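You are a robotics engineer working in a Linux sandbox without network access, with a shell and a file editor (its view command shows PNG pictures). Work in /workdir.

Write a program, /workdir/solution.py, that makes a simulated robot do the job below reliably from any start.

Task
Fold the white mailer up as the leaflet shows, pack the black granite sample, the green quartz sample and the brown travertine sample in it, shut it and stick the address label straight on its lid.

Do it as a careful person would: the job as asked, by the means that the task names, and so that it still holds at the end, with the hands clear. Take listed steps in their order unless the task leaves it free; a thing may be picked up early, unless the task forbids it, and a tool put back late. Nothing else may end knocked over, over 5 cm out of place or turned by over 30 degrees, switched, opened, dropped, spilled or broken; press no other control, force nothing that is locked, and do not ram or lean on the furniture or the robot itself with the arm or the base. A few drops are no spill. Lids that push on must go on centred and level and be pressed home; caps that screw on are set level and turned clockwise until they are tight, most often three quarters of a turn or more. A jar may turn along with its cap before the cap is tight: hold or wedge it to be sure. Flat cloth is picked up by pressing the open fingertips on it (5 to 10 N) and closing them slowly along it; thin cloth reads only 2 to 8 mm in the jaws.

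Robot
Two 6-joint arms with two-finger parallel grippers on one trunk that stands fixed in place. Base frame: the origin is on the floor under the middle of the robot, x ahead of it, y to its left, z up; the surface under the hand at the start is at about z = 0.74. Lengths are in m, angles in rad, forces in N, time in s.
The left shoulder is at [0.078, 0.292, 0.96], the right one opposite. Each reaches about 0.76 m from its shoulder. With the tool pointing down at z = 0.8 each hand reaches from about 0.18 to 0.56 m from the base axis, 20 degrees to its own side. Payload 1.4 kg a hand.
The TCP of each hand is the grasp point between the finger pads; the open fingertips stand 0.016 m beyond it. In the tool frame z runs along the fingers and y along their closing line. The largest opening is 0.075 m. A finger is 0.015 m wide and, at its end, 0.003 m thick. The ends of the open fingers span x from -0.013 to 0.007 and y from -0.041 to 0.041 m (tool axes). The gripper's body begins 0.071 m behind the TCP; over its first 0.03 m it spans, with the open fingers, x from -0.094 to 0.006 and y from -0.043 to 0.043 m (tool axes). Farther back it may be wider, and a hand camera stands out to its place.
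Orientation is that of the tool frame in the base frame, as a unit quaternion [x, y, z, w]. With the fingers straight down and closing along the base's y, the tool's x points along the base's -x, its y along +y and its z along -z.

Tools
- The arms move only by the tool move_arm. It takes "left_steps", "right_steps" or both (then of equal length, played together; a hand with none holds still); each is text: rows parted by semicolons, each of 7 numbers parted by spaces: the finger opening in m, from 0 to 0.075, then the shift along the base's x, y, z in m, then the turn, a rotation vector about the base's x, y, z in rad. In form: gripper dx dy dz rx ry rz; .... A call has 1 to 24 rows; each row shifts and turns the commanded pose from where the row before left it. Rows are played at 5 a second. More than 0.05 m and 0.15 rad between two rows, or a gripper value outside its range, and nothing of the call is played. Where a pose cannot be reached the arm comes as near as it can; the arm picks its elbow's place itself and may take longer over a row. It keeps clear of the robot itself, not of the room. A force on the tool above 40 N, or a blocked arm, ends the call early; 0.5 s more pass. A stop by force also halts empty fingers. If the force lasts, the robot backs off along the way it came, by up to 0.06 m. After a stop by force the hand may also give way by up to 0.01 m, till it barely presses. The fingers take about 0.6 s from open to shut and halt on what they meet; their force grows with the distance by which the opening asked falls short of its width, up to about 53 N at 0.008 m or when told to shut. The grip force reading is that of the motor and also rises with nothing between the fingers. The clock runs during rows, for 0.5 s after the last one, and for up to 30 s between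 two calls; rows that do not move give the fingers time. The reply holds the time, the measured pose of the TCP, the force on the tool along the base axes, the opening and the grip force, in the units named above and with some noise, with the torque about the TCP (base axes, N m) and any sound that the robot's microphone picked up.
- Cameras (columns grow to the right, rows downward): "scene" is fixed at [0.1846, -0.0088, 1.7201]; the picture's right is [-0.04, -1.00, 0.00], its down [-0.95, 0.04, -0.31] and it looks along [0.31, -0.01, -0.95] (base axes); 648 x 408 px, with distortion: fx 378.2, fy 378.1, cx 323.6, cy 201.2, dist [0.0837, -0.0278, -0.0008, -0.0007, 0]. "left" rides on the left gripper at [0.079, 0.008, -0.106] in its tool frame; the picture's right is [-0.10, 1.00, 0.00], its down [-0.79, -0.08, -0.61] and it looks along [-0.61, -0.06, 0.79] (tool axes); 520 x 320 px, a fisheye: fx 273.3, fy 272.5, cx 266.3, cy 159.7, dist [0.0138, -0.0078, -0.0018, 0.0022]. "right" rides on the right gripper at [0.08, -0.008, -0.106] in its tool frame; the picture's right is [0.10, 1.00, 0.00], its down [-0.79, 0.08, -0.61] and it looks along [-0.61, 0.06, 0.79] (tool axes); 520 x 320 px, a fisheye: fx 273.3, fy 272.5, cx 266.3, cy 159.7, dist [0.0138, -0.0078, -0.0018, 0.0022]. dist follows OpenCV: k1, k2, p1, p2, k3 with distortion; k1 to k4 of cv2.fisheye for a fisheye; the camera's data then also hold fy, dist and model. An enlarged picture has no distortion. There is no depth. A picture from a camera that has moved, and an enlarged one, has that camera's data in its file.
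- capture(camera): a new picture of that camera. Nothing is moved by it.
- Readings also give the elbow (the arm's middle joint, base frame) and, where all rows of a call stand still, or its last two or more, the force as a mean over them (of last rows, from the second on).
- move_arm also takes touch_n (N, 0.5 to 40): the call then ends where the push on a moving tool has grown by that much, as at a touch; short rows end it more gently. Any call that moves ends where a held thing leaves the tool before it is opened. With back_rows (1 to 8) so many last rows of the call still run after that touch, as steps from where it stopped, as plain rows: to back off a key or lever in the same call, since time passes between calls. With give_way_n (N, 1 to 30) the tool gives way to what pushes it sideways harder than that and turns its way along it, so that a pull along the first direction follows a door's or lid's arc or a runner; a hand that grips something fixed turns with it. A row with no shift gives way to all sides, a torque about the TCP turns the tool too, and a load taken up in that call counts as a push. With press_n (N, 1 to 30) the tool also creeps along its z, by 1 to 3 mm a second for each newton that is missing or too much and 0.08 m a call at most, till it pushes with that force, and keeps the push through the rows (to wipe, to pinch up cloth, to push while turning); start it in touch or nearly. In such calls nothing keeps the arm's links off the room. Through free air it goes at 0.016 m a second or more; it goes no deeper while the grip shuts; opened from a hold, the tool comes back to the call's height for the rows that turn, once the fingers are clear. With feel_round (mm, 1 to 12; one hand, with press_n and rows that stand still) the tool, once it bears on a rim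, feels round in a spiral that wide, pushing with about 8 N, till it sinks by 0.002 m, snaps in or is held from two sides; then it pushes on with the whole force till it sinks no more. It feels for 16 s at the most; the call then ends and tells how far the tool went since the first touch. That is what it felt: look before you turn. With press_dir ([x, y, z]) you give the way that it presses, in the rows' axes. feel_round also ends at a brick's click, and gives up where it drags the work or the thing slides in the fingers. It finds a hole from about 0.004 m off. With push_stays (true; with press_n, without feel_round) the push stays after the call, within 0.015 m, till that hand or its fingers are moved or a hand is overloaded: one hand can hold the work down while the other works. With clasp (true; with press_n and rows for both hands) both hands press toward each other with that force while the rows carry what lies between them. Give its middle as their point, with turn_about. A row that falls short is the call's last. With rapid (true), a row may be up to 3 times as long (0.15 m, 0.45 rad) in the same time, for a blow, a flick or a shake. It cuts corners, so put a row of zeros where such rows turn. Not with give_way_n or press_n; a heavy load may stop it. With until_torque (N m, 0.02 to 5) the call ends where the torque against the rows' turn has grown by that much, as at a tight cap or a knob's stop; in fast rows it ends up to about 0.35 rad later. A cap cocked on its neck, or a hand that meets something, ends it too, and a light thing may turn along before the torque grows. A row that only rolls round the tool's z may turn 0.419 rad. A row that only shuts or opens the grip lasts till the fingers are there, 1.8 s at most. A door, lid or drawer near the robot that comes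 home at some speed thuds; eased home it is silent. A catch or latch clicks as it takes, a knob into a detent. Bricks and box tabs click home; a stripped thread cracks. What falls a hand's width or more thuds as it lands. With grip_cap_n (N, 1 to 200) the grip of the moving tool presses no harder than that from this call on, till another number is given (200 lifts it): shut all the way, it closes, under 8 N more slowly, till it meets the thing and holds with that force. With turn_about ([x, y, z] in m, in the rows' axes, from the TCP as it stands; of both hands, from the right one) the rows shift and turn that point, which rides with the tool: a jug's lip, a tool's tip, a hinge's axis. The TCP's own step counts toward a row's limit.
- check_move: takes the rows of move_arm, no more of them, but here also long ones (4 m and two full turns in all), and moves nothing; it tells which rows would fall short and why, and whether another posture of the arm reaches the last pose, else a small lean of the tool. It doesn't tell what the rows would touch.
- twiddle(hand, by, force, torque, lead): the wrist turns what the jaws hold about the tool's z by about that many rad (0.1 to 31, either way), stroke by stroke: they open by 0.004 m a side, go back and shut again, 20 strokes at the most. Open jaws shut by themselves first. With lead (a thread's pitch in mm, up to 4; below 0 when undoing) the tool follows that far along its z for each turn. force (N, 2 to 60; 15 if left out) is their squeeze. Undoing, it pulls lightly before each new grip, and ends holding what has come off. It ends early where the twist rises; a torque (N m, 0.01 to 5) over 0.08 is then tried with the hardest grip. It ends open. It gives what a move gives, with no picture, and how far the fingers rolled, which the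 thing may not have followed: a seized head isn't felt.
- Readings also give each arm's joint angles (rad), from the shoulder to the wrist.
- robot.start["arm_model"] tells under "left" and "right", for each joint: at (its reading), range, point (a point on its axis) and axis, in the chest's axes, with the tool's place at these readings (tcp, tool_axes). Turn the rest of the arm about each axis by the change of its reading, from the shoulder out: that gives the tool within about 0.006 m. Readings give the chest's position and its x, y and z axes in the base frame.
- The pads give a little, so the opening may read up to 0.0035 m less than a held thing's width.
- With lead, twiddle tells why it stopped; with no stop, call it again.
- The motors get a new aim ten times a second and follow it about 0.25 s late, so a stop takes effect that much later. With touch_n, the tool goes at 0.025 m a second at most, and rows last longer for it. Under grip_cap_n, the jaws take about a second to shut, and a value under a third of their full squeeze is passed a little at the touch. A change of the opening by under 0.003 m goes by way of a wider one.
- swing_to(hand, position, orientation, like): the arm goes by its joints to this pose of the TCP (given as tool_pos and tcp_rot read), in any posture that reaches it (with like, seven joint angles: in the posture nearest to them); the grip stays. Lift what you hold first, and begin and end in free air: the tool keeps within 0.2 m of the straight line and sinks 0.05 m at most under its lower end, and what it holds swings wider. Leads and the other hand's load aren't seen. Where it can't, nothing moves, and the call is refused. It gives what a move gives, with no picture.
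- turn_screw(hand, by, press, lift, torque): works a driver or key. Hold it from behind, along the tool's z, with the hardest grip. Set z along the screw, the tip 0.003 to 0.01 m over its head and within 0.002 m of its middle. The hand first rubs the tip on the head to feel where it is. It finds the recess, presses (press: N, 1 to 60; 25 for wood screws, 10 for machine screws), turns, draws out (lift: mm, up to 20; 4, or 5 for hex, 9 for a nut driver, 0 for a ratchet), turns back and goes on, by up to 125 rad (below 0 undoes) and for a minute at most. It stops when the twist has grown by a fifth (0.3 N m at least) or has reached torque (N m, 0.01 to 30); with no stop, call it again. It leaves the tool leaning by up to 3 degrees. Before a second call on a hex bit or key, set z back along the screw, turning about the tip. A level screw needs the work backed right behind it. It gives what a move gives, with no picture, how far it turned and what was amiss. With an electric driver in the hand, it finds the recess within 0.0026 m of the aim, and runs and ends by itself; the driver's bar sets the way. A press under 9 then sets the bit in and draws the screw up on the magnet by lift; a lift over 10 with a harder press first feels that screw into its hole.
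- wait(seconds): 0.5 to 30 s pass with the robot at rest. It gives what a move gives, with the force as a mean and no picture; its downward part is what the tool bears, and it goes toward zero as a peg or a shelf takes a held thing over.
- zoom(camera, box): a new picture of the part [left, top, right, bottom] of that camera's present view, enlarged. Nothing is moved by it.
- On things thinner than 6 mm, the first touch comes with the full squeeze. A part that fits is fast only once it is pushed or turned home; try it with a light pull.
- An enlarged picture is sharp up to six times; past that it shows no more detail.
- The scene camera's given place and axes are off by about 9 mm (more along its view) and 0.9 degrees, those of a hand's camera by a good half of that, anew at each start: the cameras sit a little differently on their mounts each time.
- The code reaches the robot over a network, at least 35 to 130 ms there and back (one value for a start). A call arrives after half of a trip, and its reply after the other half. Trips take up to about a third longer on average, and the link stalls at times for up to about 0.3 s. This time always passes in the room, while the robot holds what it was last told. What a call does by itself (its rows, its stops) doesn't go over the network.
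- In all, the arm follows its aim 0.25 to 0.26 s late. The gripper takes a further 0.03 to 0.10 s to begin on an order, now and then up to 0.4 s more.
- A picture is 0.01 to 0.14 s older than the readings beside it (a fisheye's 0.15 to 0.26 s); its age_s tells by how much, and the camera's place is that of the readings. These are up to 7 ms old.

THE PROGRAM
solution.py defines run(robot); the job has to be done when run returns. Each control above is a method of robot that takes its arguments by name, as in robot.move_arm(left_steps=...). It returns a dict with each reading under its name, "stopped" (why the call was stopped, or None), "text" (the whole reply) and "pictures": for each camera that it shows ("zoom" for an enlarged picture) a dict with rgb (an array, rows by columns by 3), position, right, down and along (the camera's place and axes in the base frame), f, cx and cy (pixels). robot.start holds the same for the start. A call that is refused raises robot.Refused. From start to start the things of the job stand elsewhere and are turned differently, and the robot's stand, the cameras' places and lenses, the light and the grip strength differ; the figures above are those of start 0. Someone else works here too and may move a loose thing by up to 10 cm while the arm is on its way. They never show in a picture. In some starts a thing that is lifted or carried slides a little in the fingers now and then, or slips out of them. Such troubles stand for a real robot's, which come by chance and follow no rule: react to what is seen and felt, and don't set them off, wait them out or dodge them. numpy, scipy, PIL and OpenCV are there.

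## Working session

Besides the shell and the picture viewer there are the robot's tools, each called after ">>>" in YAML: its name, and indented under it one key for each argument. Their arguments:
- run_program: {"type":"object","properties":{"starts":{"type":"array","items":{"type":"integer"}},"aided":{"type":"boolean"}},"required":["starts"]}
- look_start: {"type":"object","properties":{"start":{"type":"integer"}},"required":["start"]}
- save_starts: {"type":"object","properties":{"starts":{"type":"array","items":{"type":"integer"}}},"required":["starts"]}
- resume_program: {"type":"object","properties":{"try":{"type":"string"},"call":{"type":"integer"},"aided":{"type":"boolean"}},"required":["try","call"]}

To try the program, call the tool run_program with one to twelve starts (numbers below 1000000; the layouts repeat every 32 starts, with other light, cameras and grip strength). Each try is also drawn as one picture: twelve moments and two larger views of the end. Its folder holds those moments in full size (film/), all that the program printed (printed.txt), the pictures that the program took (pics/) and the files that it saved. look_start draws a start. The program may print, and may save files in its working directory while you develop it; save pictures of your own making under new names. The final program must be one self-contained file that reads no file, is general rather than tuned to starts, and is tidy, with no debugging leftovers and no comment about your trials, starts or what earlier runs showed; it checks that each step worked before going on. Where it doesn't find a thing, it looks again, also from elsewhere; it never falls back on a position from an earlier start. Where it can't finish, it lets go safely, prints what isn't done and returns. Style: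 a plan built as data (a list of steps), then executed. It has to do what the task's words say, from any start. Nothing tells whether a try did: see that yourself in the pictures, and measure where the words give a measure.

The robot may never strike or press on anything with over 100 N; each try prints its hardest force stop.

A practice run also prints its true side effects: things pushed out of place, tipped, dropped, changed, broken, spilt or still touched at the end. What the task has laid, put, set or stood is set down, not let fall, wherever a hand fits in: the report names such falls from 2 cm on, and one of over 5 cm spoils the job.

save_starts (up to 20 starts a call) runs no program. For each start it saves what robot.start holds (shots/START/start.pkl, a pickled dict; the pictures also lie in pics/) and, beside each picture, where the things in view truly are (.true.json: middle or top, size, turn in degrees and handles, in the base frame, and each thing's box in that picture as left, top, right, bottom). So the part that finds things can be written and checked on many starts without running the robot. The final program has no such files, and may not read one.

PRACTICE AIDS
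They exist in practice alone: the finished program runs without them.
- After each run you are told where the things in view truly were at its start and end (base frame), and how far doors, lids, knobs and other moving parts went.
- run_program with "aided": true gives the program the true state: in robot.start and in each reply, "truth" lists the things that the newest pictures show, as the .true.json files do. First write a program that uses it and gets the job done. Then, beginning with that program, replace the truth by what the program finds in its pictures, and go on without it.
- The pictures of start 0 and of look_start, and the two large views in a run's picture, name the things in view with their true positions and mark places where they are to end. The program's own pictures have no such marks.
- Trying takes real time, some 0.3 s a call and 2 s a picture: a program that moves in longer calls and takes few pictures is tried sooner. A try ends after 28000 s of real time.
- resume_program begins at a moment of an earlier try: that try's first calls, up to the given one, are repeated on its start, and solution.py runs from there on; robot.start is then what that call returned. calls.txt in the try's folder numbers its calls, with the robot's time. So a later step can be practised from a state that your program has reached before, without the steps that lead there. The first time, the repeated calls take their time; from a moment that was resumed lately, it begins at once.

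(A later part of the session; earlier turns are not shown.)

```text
truly, at the end (base frame, m): white mailer middle [0.444, 0.096, 0.741], turned -150.0 degrees; black granite sample middle [0.681, 0.222, 0.748], turned 46.0 degrees; green quartz sample middle [0.515, -0.242, 0.748], turned 97.0 degrees; brown travertine sample middle [0.595, 0.26, 0.748], turned -138.0 degrees; address label middle [0.617, -0.262, 0.8], turned -79.0 degrees; white mailer tuck flap middle [0.426, 0.128, 0.891], turned to 65.6 degrees (shut 90.0, open 0.0); white mailer front wall middle [0.416, 0.144, 0.779], turned to 88.2 degrees (shut 90.0, open 0.0); white mailer left front ear middle [0.498, 0.163, 0.778], turned to 89.5 degrees (shut 90.0, open 0.0); white mailer left wall top middle [0.513, 0.136, 0.817], turned to 89.4 degrees (shut 90.0, open 0.0); white mailer right wall top middle [0.374, 0.056, 0.816], turned to 90.8 degrees (shut 90.0, open 0.0); white mailer left outer wall middle [0.516, 0.138, 0.779], turned to 89.6 degrees (shut 90.0, open 0.0); white mailer lid middle [0.458, 0.072, 0.858], turned to 42.3 degrees (shut 90.0, open 0.0); white mailer left lid wing middle [0.545, 0.121, 0.858], turned to -1.1 degrees (shut 90.0, open 0.0); white mailer right outer wall middle [0.372, 0.054, 0.779], turned to 89.6 degrees (shut 90.0, open 0.0); white mailer right lid wing middle [0.372, 0.021, 0.857], turned to 0.7 degrees (shut 90.0, open 0.0); label feeder middle [0.652, -0.256, 0.77], turned -79.0 degrees
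truly, parts that move: white mailer left front ear turns from 90 (shut) to 0 (open) degrees: -0 at the start, -0.1 to 162.7 on the way, 89.5 at the end; white mailer left wall top turns from 90 (shut) to 0 (open) degrees: 0 at the start, 0 to 97 on the way, 89.4 at the end; white mailer left outer wall turns from 90 (shut) to 0 (open) degrees: -0 at the start, -0.9 to 90.5 on the way, 89.6 at the end; white mailer left inner wall turns from 90 (shut) to 0 (open) degrees: 0 at the start, 0 to 110.7 on the way, 90 at the end; white mailer front wall turns from 90 (shut) to 0 (open) degrees: -0 at the start, -0.2 to 131 on the way, 88.2 at the end; white mailer left back ear turns from 90 (shut) to 0 (open) degrees: 0 at the start, 0 to 154.5 on the way, 89.5 at the end; white mailer right front ear turns from 90 (shut) to 0 (open) degrees: -0 at the start, -1 to 138.1 on the way, 89.5 at the end; white mailer back wall turns from 90 (shut) to 0 (open) degrees: -0 at the start, -0.8 to 127.9 on the way, 85.2 at the end
solution.py:705: RuntimeWarning: overflow encountered in multiply
  return cv2.distanceTransform(1 - mask, cv2.DIST_L2, 5) * self.grain <= rim if rim else mask > 0
Trouble with the step 'pack the black granite sample': the sample has met something on its way down
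Trouble with the step 'pack the black granite sample': the sample has met something on its way down
Trouble with the step 'pack the black granite sample': the sample has met something on its way down
Trouble with the step 'pack the black granite sample': a finger comes down on the black granite sample
Trouble with the step 'pack the black granite sample': the sample has met something on its way down
Trouble with the step 'pack the black granite sample': the sample has met something on its way down
Not done: pack the black granite sample; pack the green quartz sample; pack the brown travertine sample; shut the lid; stick the label on

start 191: the program ran to its end; ended at 1116 s after 650 calls; force stops 0; side effects: none; picture: runs/107_start191/film.png
truly, at the start (base frame, m): white mailer middle [0.3, 0.015, 0.741], turned -109.0 degrees; black granite sample middle [0.253, 0.299, 0.748], turned -130.0 degrees; white mailer inside top [0.304, 0.014, 0.743], turned -109.0 degrees; green quartz sample middle [0.39, 0.302, 0.748], turned 169.0 degrees; brown travertine sample middle [0.522, 0.282, 0.748], turned -87.0 degrees; address label middle [0.428, -0.255, 0.8], turned -100.0 degrees; white mailer right outer wall middle [0.261, -0.099, 0.741], turned to -0.0 degrees (shut 90.0, open 0.0); white mailer right front ear middle [0.181, -0.054, 0.741], turned to -0.0 degrees (shut 90.0, open 0.0); white mailer right wall top middle [0.248, -0.138, 0.741], turned to 0.0 degrees (shut 90.0, open 0.0); white mailer right back ear middle [0.352, -0.112, 0.741], turned to 0.0 degrees (shut 90.0, open 0.0); white mailer front wall middle [0.214, 0.045, 0.741], turned to -0.0 degrees (shut 90.0, open 0.0); white mailer back wall middle [0.387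, -0.014, 0.741], turned to -0.0 degrees (shut 90.0, open 0.0); white mailer right inner wall middle [0.235, -0.176, 0.741], turned to 0.0 degrees (shut 90.0, open 0.0); white mailer left inner wall middle [0.365, 0.207, 0.741], turned to 0.0 degrees (shut 90.0, open 0.0); white mailer left wall top middle [0.352, 0.169, 0.741], turned to 0.0 degrees (shut 90.0, open 0.0); white mailer left outer wall middle [0.339, 0.13, 0.741], turned to -0.0 degrees (shut 90.0, open 0.0)
truly, at the end (base frame, m): white mailer middle [0.438, 0.063, 0.741], turned -85.0 degrees; address label middle [0.435, 0.042, 0.815], turned -85.0 degrees; label feeder middle [0.463, -0.261, 0.77], turned -100.0 degrees; white mailer left wall top middle [0.43, 0.143, 0.816], turned to 93.2 degrees (shut 90.0, open 0.0); white mailer left front ear middle [0.397, 0.14, 0.78], turned to 89.4 degrees (shut 90.0, open 0.0); white mailer left outer wall middle [0.43, 0.146, 0.779], turned to 89.6 degrees (shut 90.0, open 0.0); white mailer left inner wall middle [0.431, 0.139, 0.779], turned to 86.2 degrees (shut 90.0, open 0.0); white mailer left lid wing middle [0.441, 0.136, 0.786], turned to 89.2 degrees (shut 90.0, open 0.0); white mailer left back ear middle [0.463, 0.146, 0.779], turned to 89.4 degrees (shut 90.0, open 0.0); white mailer front wall middle [0.381, 0.058, 0.778], turned to 84.8 degrees (shut 90.0, open 0.0); white mailer tuck flap middle [0.39, 0.059, 0.778], turned to 82.1 degrees (shut 90.0, open 0.0); white mailer lid middle [0.445, 0.064, 0.814], turned to 97.0 degrees (shut 90.0, open 0.0)
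truly, parts that move: white mailer right outer wall turns from 90 (shut) to 0 (open) degrees: -0 at the start, -6.7 to 91.3 on the way, 89.6 at the end; white mailer right front ear turns from 90 (shut) to 0 (open) degrees: -0 at the start, -0 to 139.5 on the way, 89.4 at the end; white mailer right wall top turns from 90 (shut) to 0 (open) degrees: 0 at the start, -11.3 to 98.2 on the way, 83.8 at the end; white mailer right back ear turns from 90 (shut) to 0 (open) degrees: 0 at the start, -1.5 to 135.6 on the way, 89.4 at the end; white mailer front wall turns from 90 (shut) to 0 (open) degrees: -0 at the start, -0.1 to 132 on the way, 84.8 at the end; white mailer back wall turns from 90 (shut) to 0 (open) degrees: -0 at the start, -2 to 127 on the way, 85.5 at the end; white mailer right inner wall turns from 90 (shut) to 0 (open) degrees: 0 at the start, -11.7 to 108.7 on the way, 95.6 at the end; white mailer left inner wall turns from 90 (shut) to 0 (open) degrees: 0 at the start, 0 to 111.4 on the way, 86.2 at the end
solution.py:705: RuntimeWarning: overflow encountered in multiply
  return cv2.distanceTransform(1 - mask, cv2.DIST_L2, 5) * self.grain <= rim if rim else mask > 0
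The mailer is folded, packed, shut and labelled.

start 201: the program ran to its end; ended at 995 s after 633 calls; force stops 0; side effects: none; picture: runs/107_start201/film.png
truly, at the start (base frame, m): white mailer middle [0.41, 0.033, 0.741], turned -120.0 degrees; black granite sample middle [0.316, 0.275, 0.748], turned 27.0 degrees; white mailer inside top [0.414, 0.031, 0.743], turned -120.0 degrees; green quartz sample middle [0.369, 0.367, 0.748], turned 173.0 degrees; brown travertine sample middle [0.517, 0.366, 0.748], turned 66.0 degrees; address label middle [0.597, -0.224, 0.8], turned -107.0 degrees; white mailer left front ear middle [0.383, 0.168, 0.741], turned to -0.0 degrees (shut 90.0, open 0.0); white mailer front wall middle [0.331, 0.078, 0.741], turned to -0.0 degrees (shut 90.0, open 0.0); white mailer right front ear middle [0.28, -0.013, 0.741], turned to -0.0 degrees (shut 90.0, open 0.0); white mailer left outer wall middle [0.47, 0.138, 0.741], turned to -0.0 degrees (shut 90.0, open 0.0); white mailer left wall top middle [0.49, 0.174, 0.741], turned to 0.0 degrees (shut 90.0, open 0.0); white mailer left inner wall middle [0.51, 0.209, 0.741], turned to 0.0 degrees (shut 90.0, open 0.0); white mailer right inner wall middle [0.31, -0.143, 0.741], turned to 0.0 degrees (shut 90.0, open 0.0); label feeder middle [0.631, -0.234, 0.77], turned -107.0 degrees; white mailer right outer wall middle [0.35, -0.072, 0.741], turned to -0.0 degrees (shut 90.0, open 0.0); white mailer right lid wing middle [0.518, -0.143, 0.741], turned to 0.0 degrees (shut 90.0, open 0.0)
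truly, at the end (base frame, m): white mailer middle [0.439, 0.066, 0.741], turned -86.0 degrees; address label middle [0.439, 0.047, 0.815], turned -87.0 degrees; white mailer left wall top middle [0.433, 0.146, 0.817], turned to 90.0 degrees (shut 90.0, open 0.0); white mailer left front ear middle [0.4, 0.144, 0.78], turned to 89.4 degrees (shut 90.0, open 0.0); white mailer left outer wall middle [0.433, 0.15, 0.779], turned to 89.6 degrees (shut 90.0, open 0.0); white mailer left inner wall middle [0.434, 0.142, 0.78], turned to 89.4 degrees (shut 90.0, open 0.0); white mailer left lid wing middle [0.444, 0.139, 0.786], turned to 89.2 degrees (shut 90.0, open 0.0); white mailer left back ear middle [0.466, 0.148, 0.779], turned to 89.4 degrees (shut 90.0, open 0.0); white mailer front wall middle [0.381, 0.062, 0.778], turned to 84.0 degrees (shut 90.0, open 0.0); white mailer tuck flap middle [0.391, 0.063, 0.778], turned to 81.8 degrees (shut 90.0, open 0.0); white mailer lid middle [0.446, 0.067, 0.814], turned to 97.2 degrees (shut 90.0, open 0.0); label feeder middle [0.631, -0.234, 0.77], turned -107.0 degrees
truly, parts that move: white mailer left front ear turns from 90 (shut) to 0 (open) degrees: -0 at the start, -0 to 157.7 on the way, 89.4 at the end; white mailer front wall turns from 90 (shut) to 0 (open) degrees: -0 at the start, -0 to 132.8 on the way, 84 at the end; white mailer right front ear turns from 90 (shut) to 0 (open) degrees: -0 at the start, -0 to 140.7 on the way, 89.4 at the end; white mailer left outer wall turns from 90 (shut) to 0 (open) degrees: -0 at the start, -0 to 90.3 on the way, 89.6 at the end; white mailer left wall top turns from 90 (shut) to 0 (open) degrees: 0 at the start, -0.1 to 93.3 on the way, 90 at the end; white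 mailer left inner wall turns from 90 (shut) to 0 (open) degrees: 0 at the start, 0 to 110.8 on the way, 89.4 at the end; white mailer right inner wall turns from 90 (shut) to 0 (open) degrees: 0 at the start, -11.8 to 109.9 on the way, 93.2 at the end; white mailer right outer wall turns from 90 (shut) to 0 (open) degrees: -0 at the start, -6.6 to 91.4 on the way, 89.6 at the end
solution.py:705: RuntimeWarning: overflow encountered in multiply
  return cv2.distanceTransform(1 - mask, cv2.DIST_L2, 5) * self.grain <= rim if rim else mask > 0
Trouble with the step 'pack the green quartz sample': stopped in row 1 (left hand): the held thing left the tool; the commanded pose is now the measured one
The mailer is folded, packed, shut and labelled.

start 206: the program ran to its end; ended at 972 s after 617 calls; force stops 0; side effects: none; picture: runs/107_start206/film.png
truly, at the start (base frame, m): white mailer middle [0.465, -0.046, 0.741], turned -112.0 degrees; black granite sample middle [0.375, 0.166, 0.748], turned 99.0 degrees; white mailer inside top [0.469, -0.047, 0.743], turned -112.0 degrees; green quartz sample middle [0.505, 0.262, 0.748], turned -99.0 degrees; brown travertine sample middle [0.616, 0.197, 0.748], turned -110.0 degrees; address label middle [0.617, -0.303, 0.8], turned -103.0 degrees; white mailer right wall top middle [0.403, -0.196, 0.741], turned to 0.0 degrees (shut 90.0, open 0.0); white mailer right outer wall middle [0.419, -0.158, 0.741], turned to -0.0 degrees (shut 90.0, open 0.0); white mailer right inner wall middle [0.388, -0.233, 0.741], turned to 0.0 degrees (shut 90.0, open 0.0); white mailer right front ear middle [0.342, -0.108, 0.741], turned to -0.0 degrees (shut 90.0, open 0.0); white mailer left front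 ear middle [0.421, 0.085, 0.741], turned to -0.0 degrees (shut 90.0, open 0.0); white mailer right back ear middle [0.509, -0.176, 0.741], turned to 0.0 degrees (shut 90.0, open 0.0); white mailer front wall middle [0.381, -0.011, 0.741], turned to -0.0 degrees (shut 90.0, open 0.0); white mailer back wall middle [0.55, -0.081, 0.741], turned to -0.0 degrees (shut 90.0, open 0.0); white mailer left inner wall middle [0.542, 0.141, 0.741], turned to 0.0 degrees (shut 90.0, open 0.0); white mailer left wall top middle [0.526, 0.104, 0.741], turned to 0.0 degrees (shut 90.0, open 0.0)
truly, at the end (base frame, m): white mailer middle [0.438, -0.06, 0.741], turned -94.0 degrees; address label middle [0.434, -0.078, 0.815], turned -94.0 degrees; white mailer right wall top middle [0.433, -0.14, 0.817], turned to 86.5 degrees (shut 90.0, open 0.0); white mailer right front ear middle [0.4, -0.138, 0.779], turned to 89.4 degrees (shut 90.0, open 0.0); white mailer right outer wall middle [0.433, -0.143, 0.779], turned to 89.6 degrees (shut 90.0, open 0.0); white mailer right inner wall middle [0.433, -0.136, 0.78], turned to 93.1 degrees (shut 90.0, open 0.0); white mailer right lid wing middle [0.443, -0.133, 0.786], turned to 89.1 degrees (shut 90.0, open 0.0); white mailer right back ear middle [0.466, -0.142, 0.78], turned to 89.4 degrees (shut 90.0, open 0.0); label feeder middle [0.651, -0.311, 0.77], turned -103.0 degrees; white mailer front wall middle [0.381, -0.056, 0.779], turned to 85.7 degrees (shut 90.0, open 0.0); white mailer tuck flap middle [0.39, -0.057, 0.778], turned to 81.6 degrees (shut 90.0, open 0.0); white mailer lid middle [0.446, -0.061, 0.814], turned to 97.4 degrees (shut 90.0, open 0.0)
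truly, parts that move: white mailer right wall top turns from 90 (shut) to 0 (open) degrees: 0 at the start, -11.3 to 98 on the way, 86.5 at the end; white mailer right outer wall turns from 90 (shut) to 0 (open) degrees: -0 at the start, -6.7 to 92.2 on the way, 89.6 at the end; white mailer right inner wall turns from 90 (shut) to 0 (open) degrees: 0 at the start, -11.8 to 107.2 on the way, 93.1 at the end; white mailer right front ear turns from 90 (shut) to 0 (open) degrees: -0 at the start, -0 to 138.9 on the way, 89.4 at the end; white mailer left front ear turns from 90 (shut) to 0 (open) degrees: -0 at the start, -0 to 162.4 on the way, 89.4 at the end; white mailer right back ear turns from 90 (shut) to 0 (open) degrees: 0 at the start, -1.3 to 136.7 on the way, 89.4 at the end; white mailer front wall turns from 90 (shut) to 0 (open) degrees: -0 at the start, -0 to 131.6 on the way, 85.7 at the end; white mailer back wall turns from 90 (shut) to 0 (open) degrees: -0 at the start, -0.5 to 126.8 on the way, 85.1 at the end
solution.py:705: RuntimeWarning: overflow encountered in multiply
  return cv2.distanceTransform(1 - mask, cv2.DIST_L2, 5) * self.grain <= rim if rim else mask > 0
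Trouble with the step 'pack the black granite sample': the left hand has missed the black granite sample
The mailer is folded, packed, shut and labelled.

start 222: the program ran to its end; ended at 962 s after 574 calls; force stops 0; side effects: none; picture: runs/107_start222/film.png
truly, at the start (base frame, m): white mailer middle [0.399, 0.052, 0.741], turned -92.0 degrees; black granite sample middle [0.28, 0.251, 0.748], turned -154.0 degrees; white mailer inside top [0.403, 0.052, 0.743], turned -92.0 degrees; green quartz sample middle [0.508, 0.278, 0.748], turned 76.0 degrees; brown travertine sample middle [0.608, 0.272, 0.748], turned 36.0 degrees; address label middle [0.502, -0.248, 0.8], turned -104.0 degrees; white mailer right front ear middle [0.305, -0.048, 0.741], turned to -0.0 degrees (shut 90.0, open 0.0); white mailer right wall top middle [0.393, -0.109, 0.741], turned to 0.0 degrees (shut 90.0, open 0.0); white mailer right outer wall middle [0.394, -0.069, 0.741], turned to -0.0 degrees (shut 90.0, open 0.0); white mailer right inner wall middle [0.391, -0.15, 0.741], turned to 0.0 degrees (shut 90.0, open 0.0); white mailer left front ear middle [0.313, 0.16, 0.741], turned to -0.0 degrees (shut 90.0, open 0.0); white mailer front wall middle [0.308, 0.056, 0.741], turned to -0.0 degrees (shut 90.0, open 0.0); white mailer left inner wall middle [0.407, 0.254, 0.741], turned to 0.0 degrees (shut 90.0, open 0.0); white mailer left wall top middle [0.405, 0.214, 0.741], turned to 0.0 degrees (shut 90.0, open 0.0); white mailer left outer wall middle [0.404, 0.173, 0.741], turned to -0.0 degrees (shut 90.0, open 0.0); white mailer right back ear middle [0.485, -0.055, 0.741], turned to 0.0 degrees (shut 90.0, open 0.0)
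truly, at the end (base frame, m): white mailer middle [0.434, 0.067, 0.741], turned -87.0 degrees; address label middle [0.432, 0.046, 0.816], turned -87.0 degrees; white mailer left wall top middle [0.43, 0.147, 0.817], turned to 80.3 degrees (shut 90.0, open 0.0); white mailer left front ear middle [0.396, 0.145, 0.78], turned to 89.5 degrees (shut 90.0, open 0.0); label feeder middle [0.537, -0.256, 0.77], turned -104.0 degrees; white mailer left outer wall middle [0.429, 0.15, 0.779], turned to 89.7 degrees (shut 90.0, open 0.0); white mailer left inner wall middle [0.43, 0.143, 0.781], turned to 99.1 degrees (shut 90.0, open 0.0); white mailer left lid wing middle [0.439, 0.14, 0.786], turned to 89.2 degrees (shut 90.0, open 0.0); white mailer left back ear middle [0.462, 0.149, 0.779], turned to 89.5 degrees (shut 90.0, open 0.0); white mailer front wall middle [0.376, 0.064, 0.778], turned to 84.0 degrees (shut 90.0, open 0.0); white mailer tuck flap middle [0.386, 0.064, 0.778], turned to 82.5 degrees (shut 90.0, open 0.0); white mailer lid middle [0.441, 0.067, 0.814], turned to 96.6 degrees (shut 90.0, open 0.0)
truly, parts that move: white mailer right front ear turns from 90 (shut) to 0 (open) degrees: -0 at the start, -0 to 139.4 on the way, 89.4 at the end; white mailer right wall top turns from 90 (shut) to 0 (open) degrees: 0 at the start, -0.1 to 98.1 on the way, 88.5 at the end; white mailer right outer wall turns from 90 (shut) to 0 (open) degrees: -0 at the start, -0 to 90.4 on the way, 89.6 at the end; white mailer right inner wall turns from 90 (shut) to 0 (open) degrees: 0 at the start, 0 to 109.9 on the way, 91 at the end; white mailer left front ear turns from 90 (shut) to 0 (open) degrees: -0 at the start, -5.7 to 157.4 on the way, 89.5 at the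 end; white mailer front wall turns from 90 (shut) to 0 (open) degrees: -0 at the start, -0.1 to 131.9 on the way, 84 at the end; white mailer left inner wall turns from 90 (shut) to 0 (open) degrees: 0 at the start, -12.8 to 111 on the way, 99.1 at the end; white mailer left wall top turns from 90 (shut) to 0 (open) degrees: 0 at the start, -11.8 to 93.5 on the way, 80.3 at the end
solution.py:705: RuntimeWarning: overflow encountered in multiply
  return cv2.distanceTransform(1 - mask, cv2.DIST_L2, 5) * self.grain <= rim if rim else mask > 0
The mailer is folded, packed, shut and labelled.
```

```bash
cd /workdir && ls -la solution.py && python -m py_compile solution.py && echo compiled && grep -nE "open\(|pickle|imwrite|\.save\(|truth|aided" solution.py | head; ls runs | tail -12; cat runs/107_start187/printed.txt | tail -30
```

```text
-rw-r--r-- 1 agent agent 130522 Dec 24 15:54 solution.py
compiled
106_start196
106_start198
107_start179
107_start180
107_start183
107_start185
107_start186
107_start187
107_start191
107_start201
107_start206
107_start222
solution.py:705: RuntimeWarning: overflow encountered in multiply
  return cv2.distanceTransform(1 - mask, cv2.DIST_L2, 5) * self.grain <= rim if rim else mask > 0
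Trouble with the step 'pack the black granite sample': the sample has met something on its way down
Trouble with the step 'pack the black granite sample': the sample has met something on its way down
Trouble with the step 'pack the black granite sample': the sample has met something on its way down
Trouble with the step 'pack the black granite sample': a finger comes down on the black granite sample
Trouble with the step 'pack the black granite sample': the sample has met something on its way down
Trouble with the step 'pack the black granite sample': the sample has met something on its way down
Not done: pack the black granite sample; pack the green quartz sample; pack the brown travertine sample; shut the lid; stick the label on
```

View /workdir/runs/107_start187/film.png

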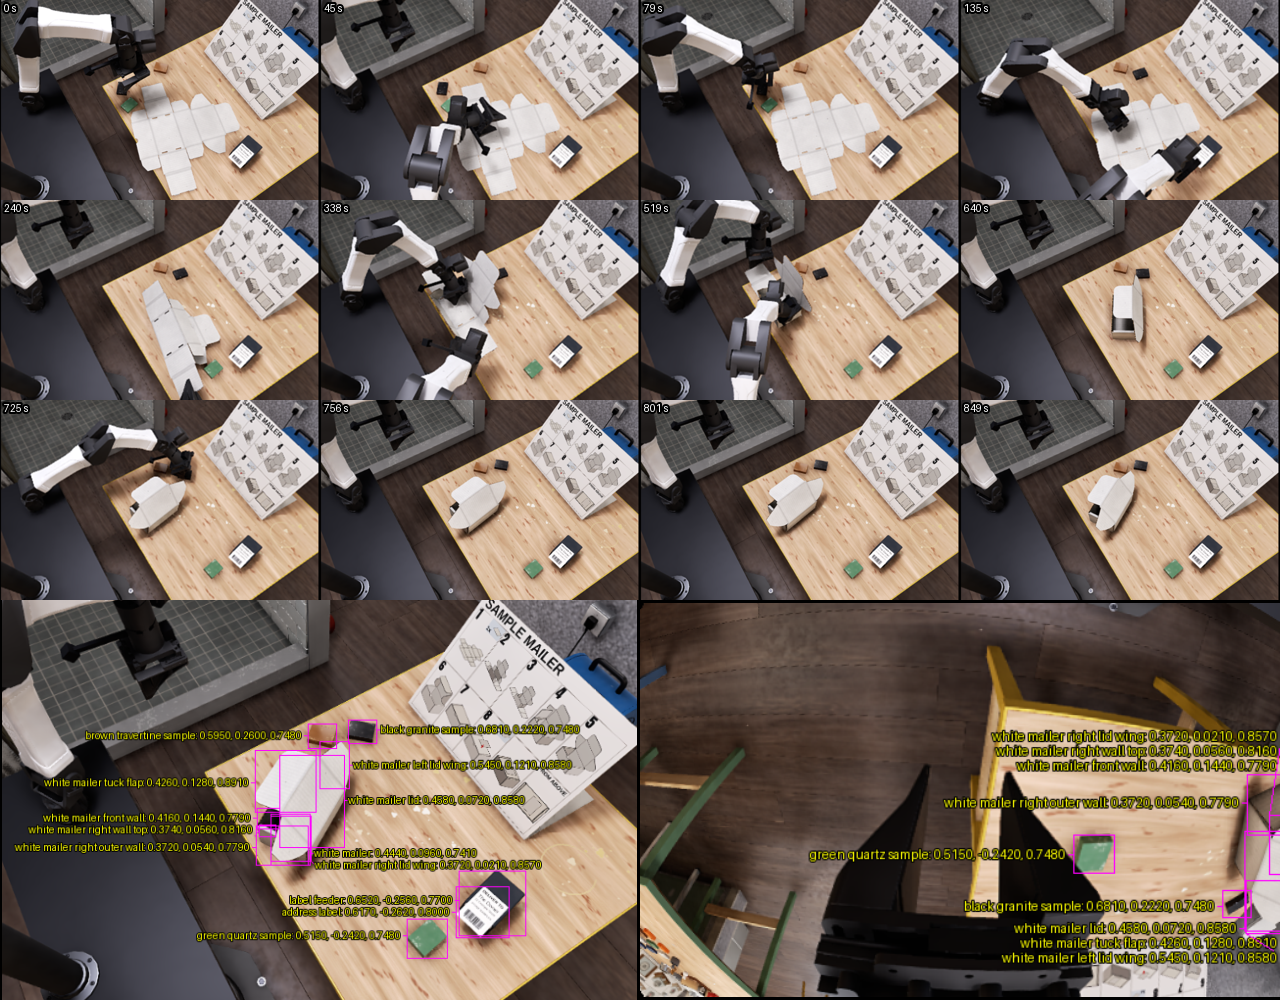

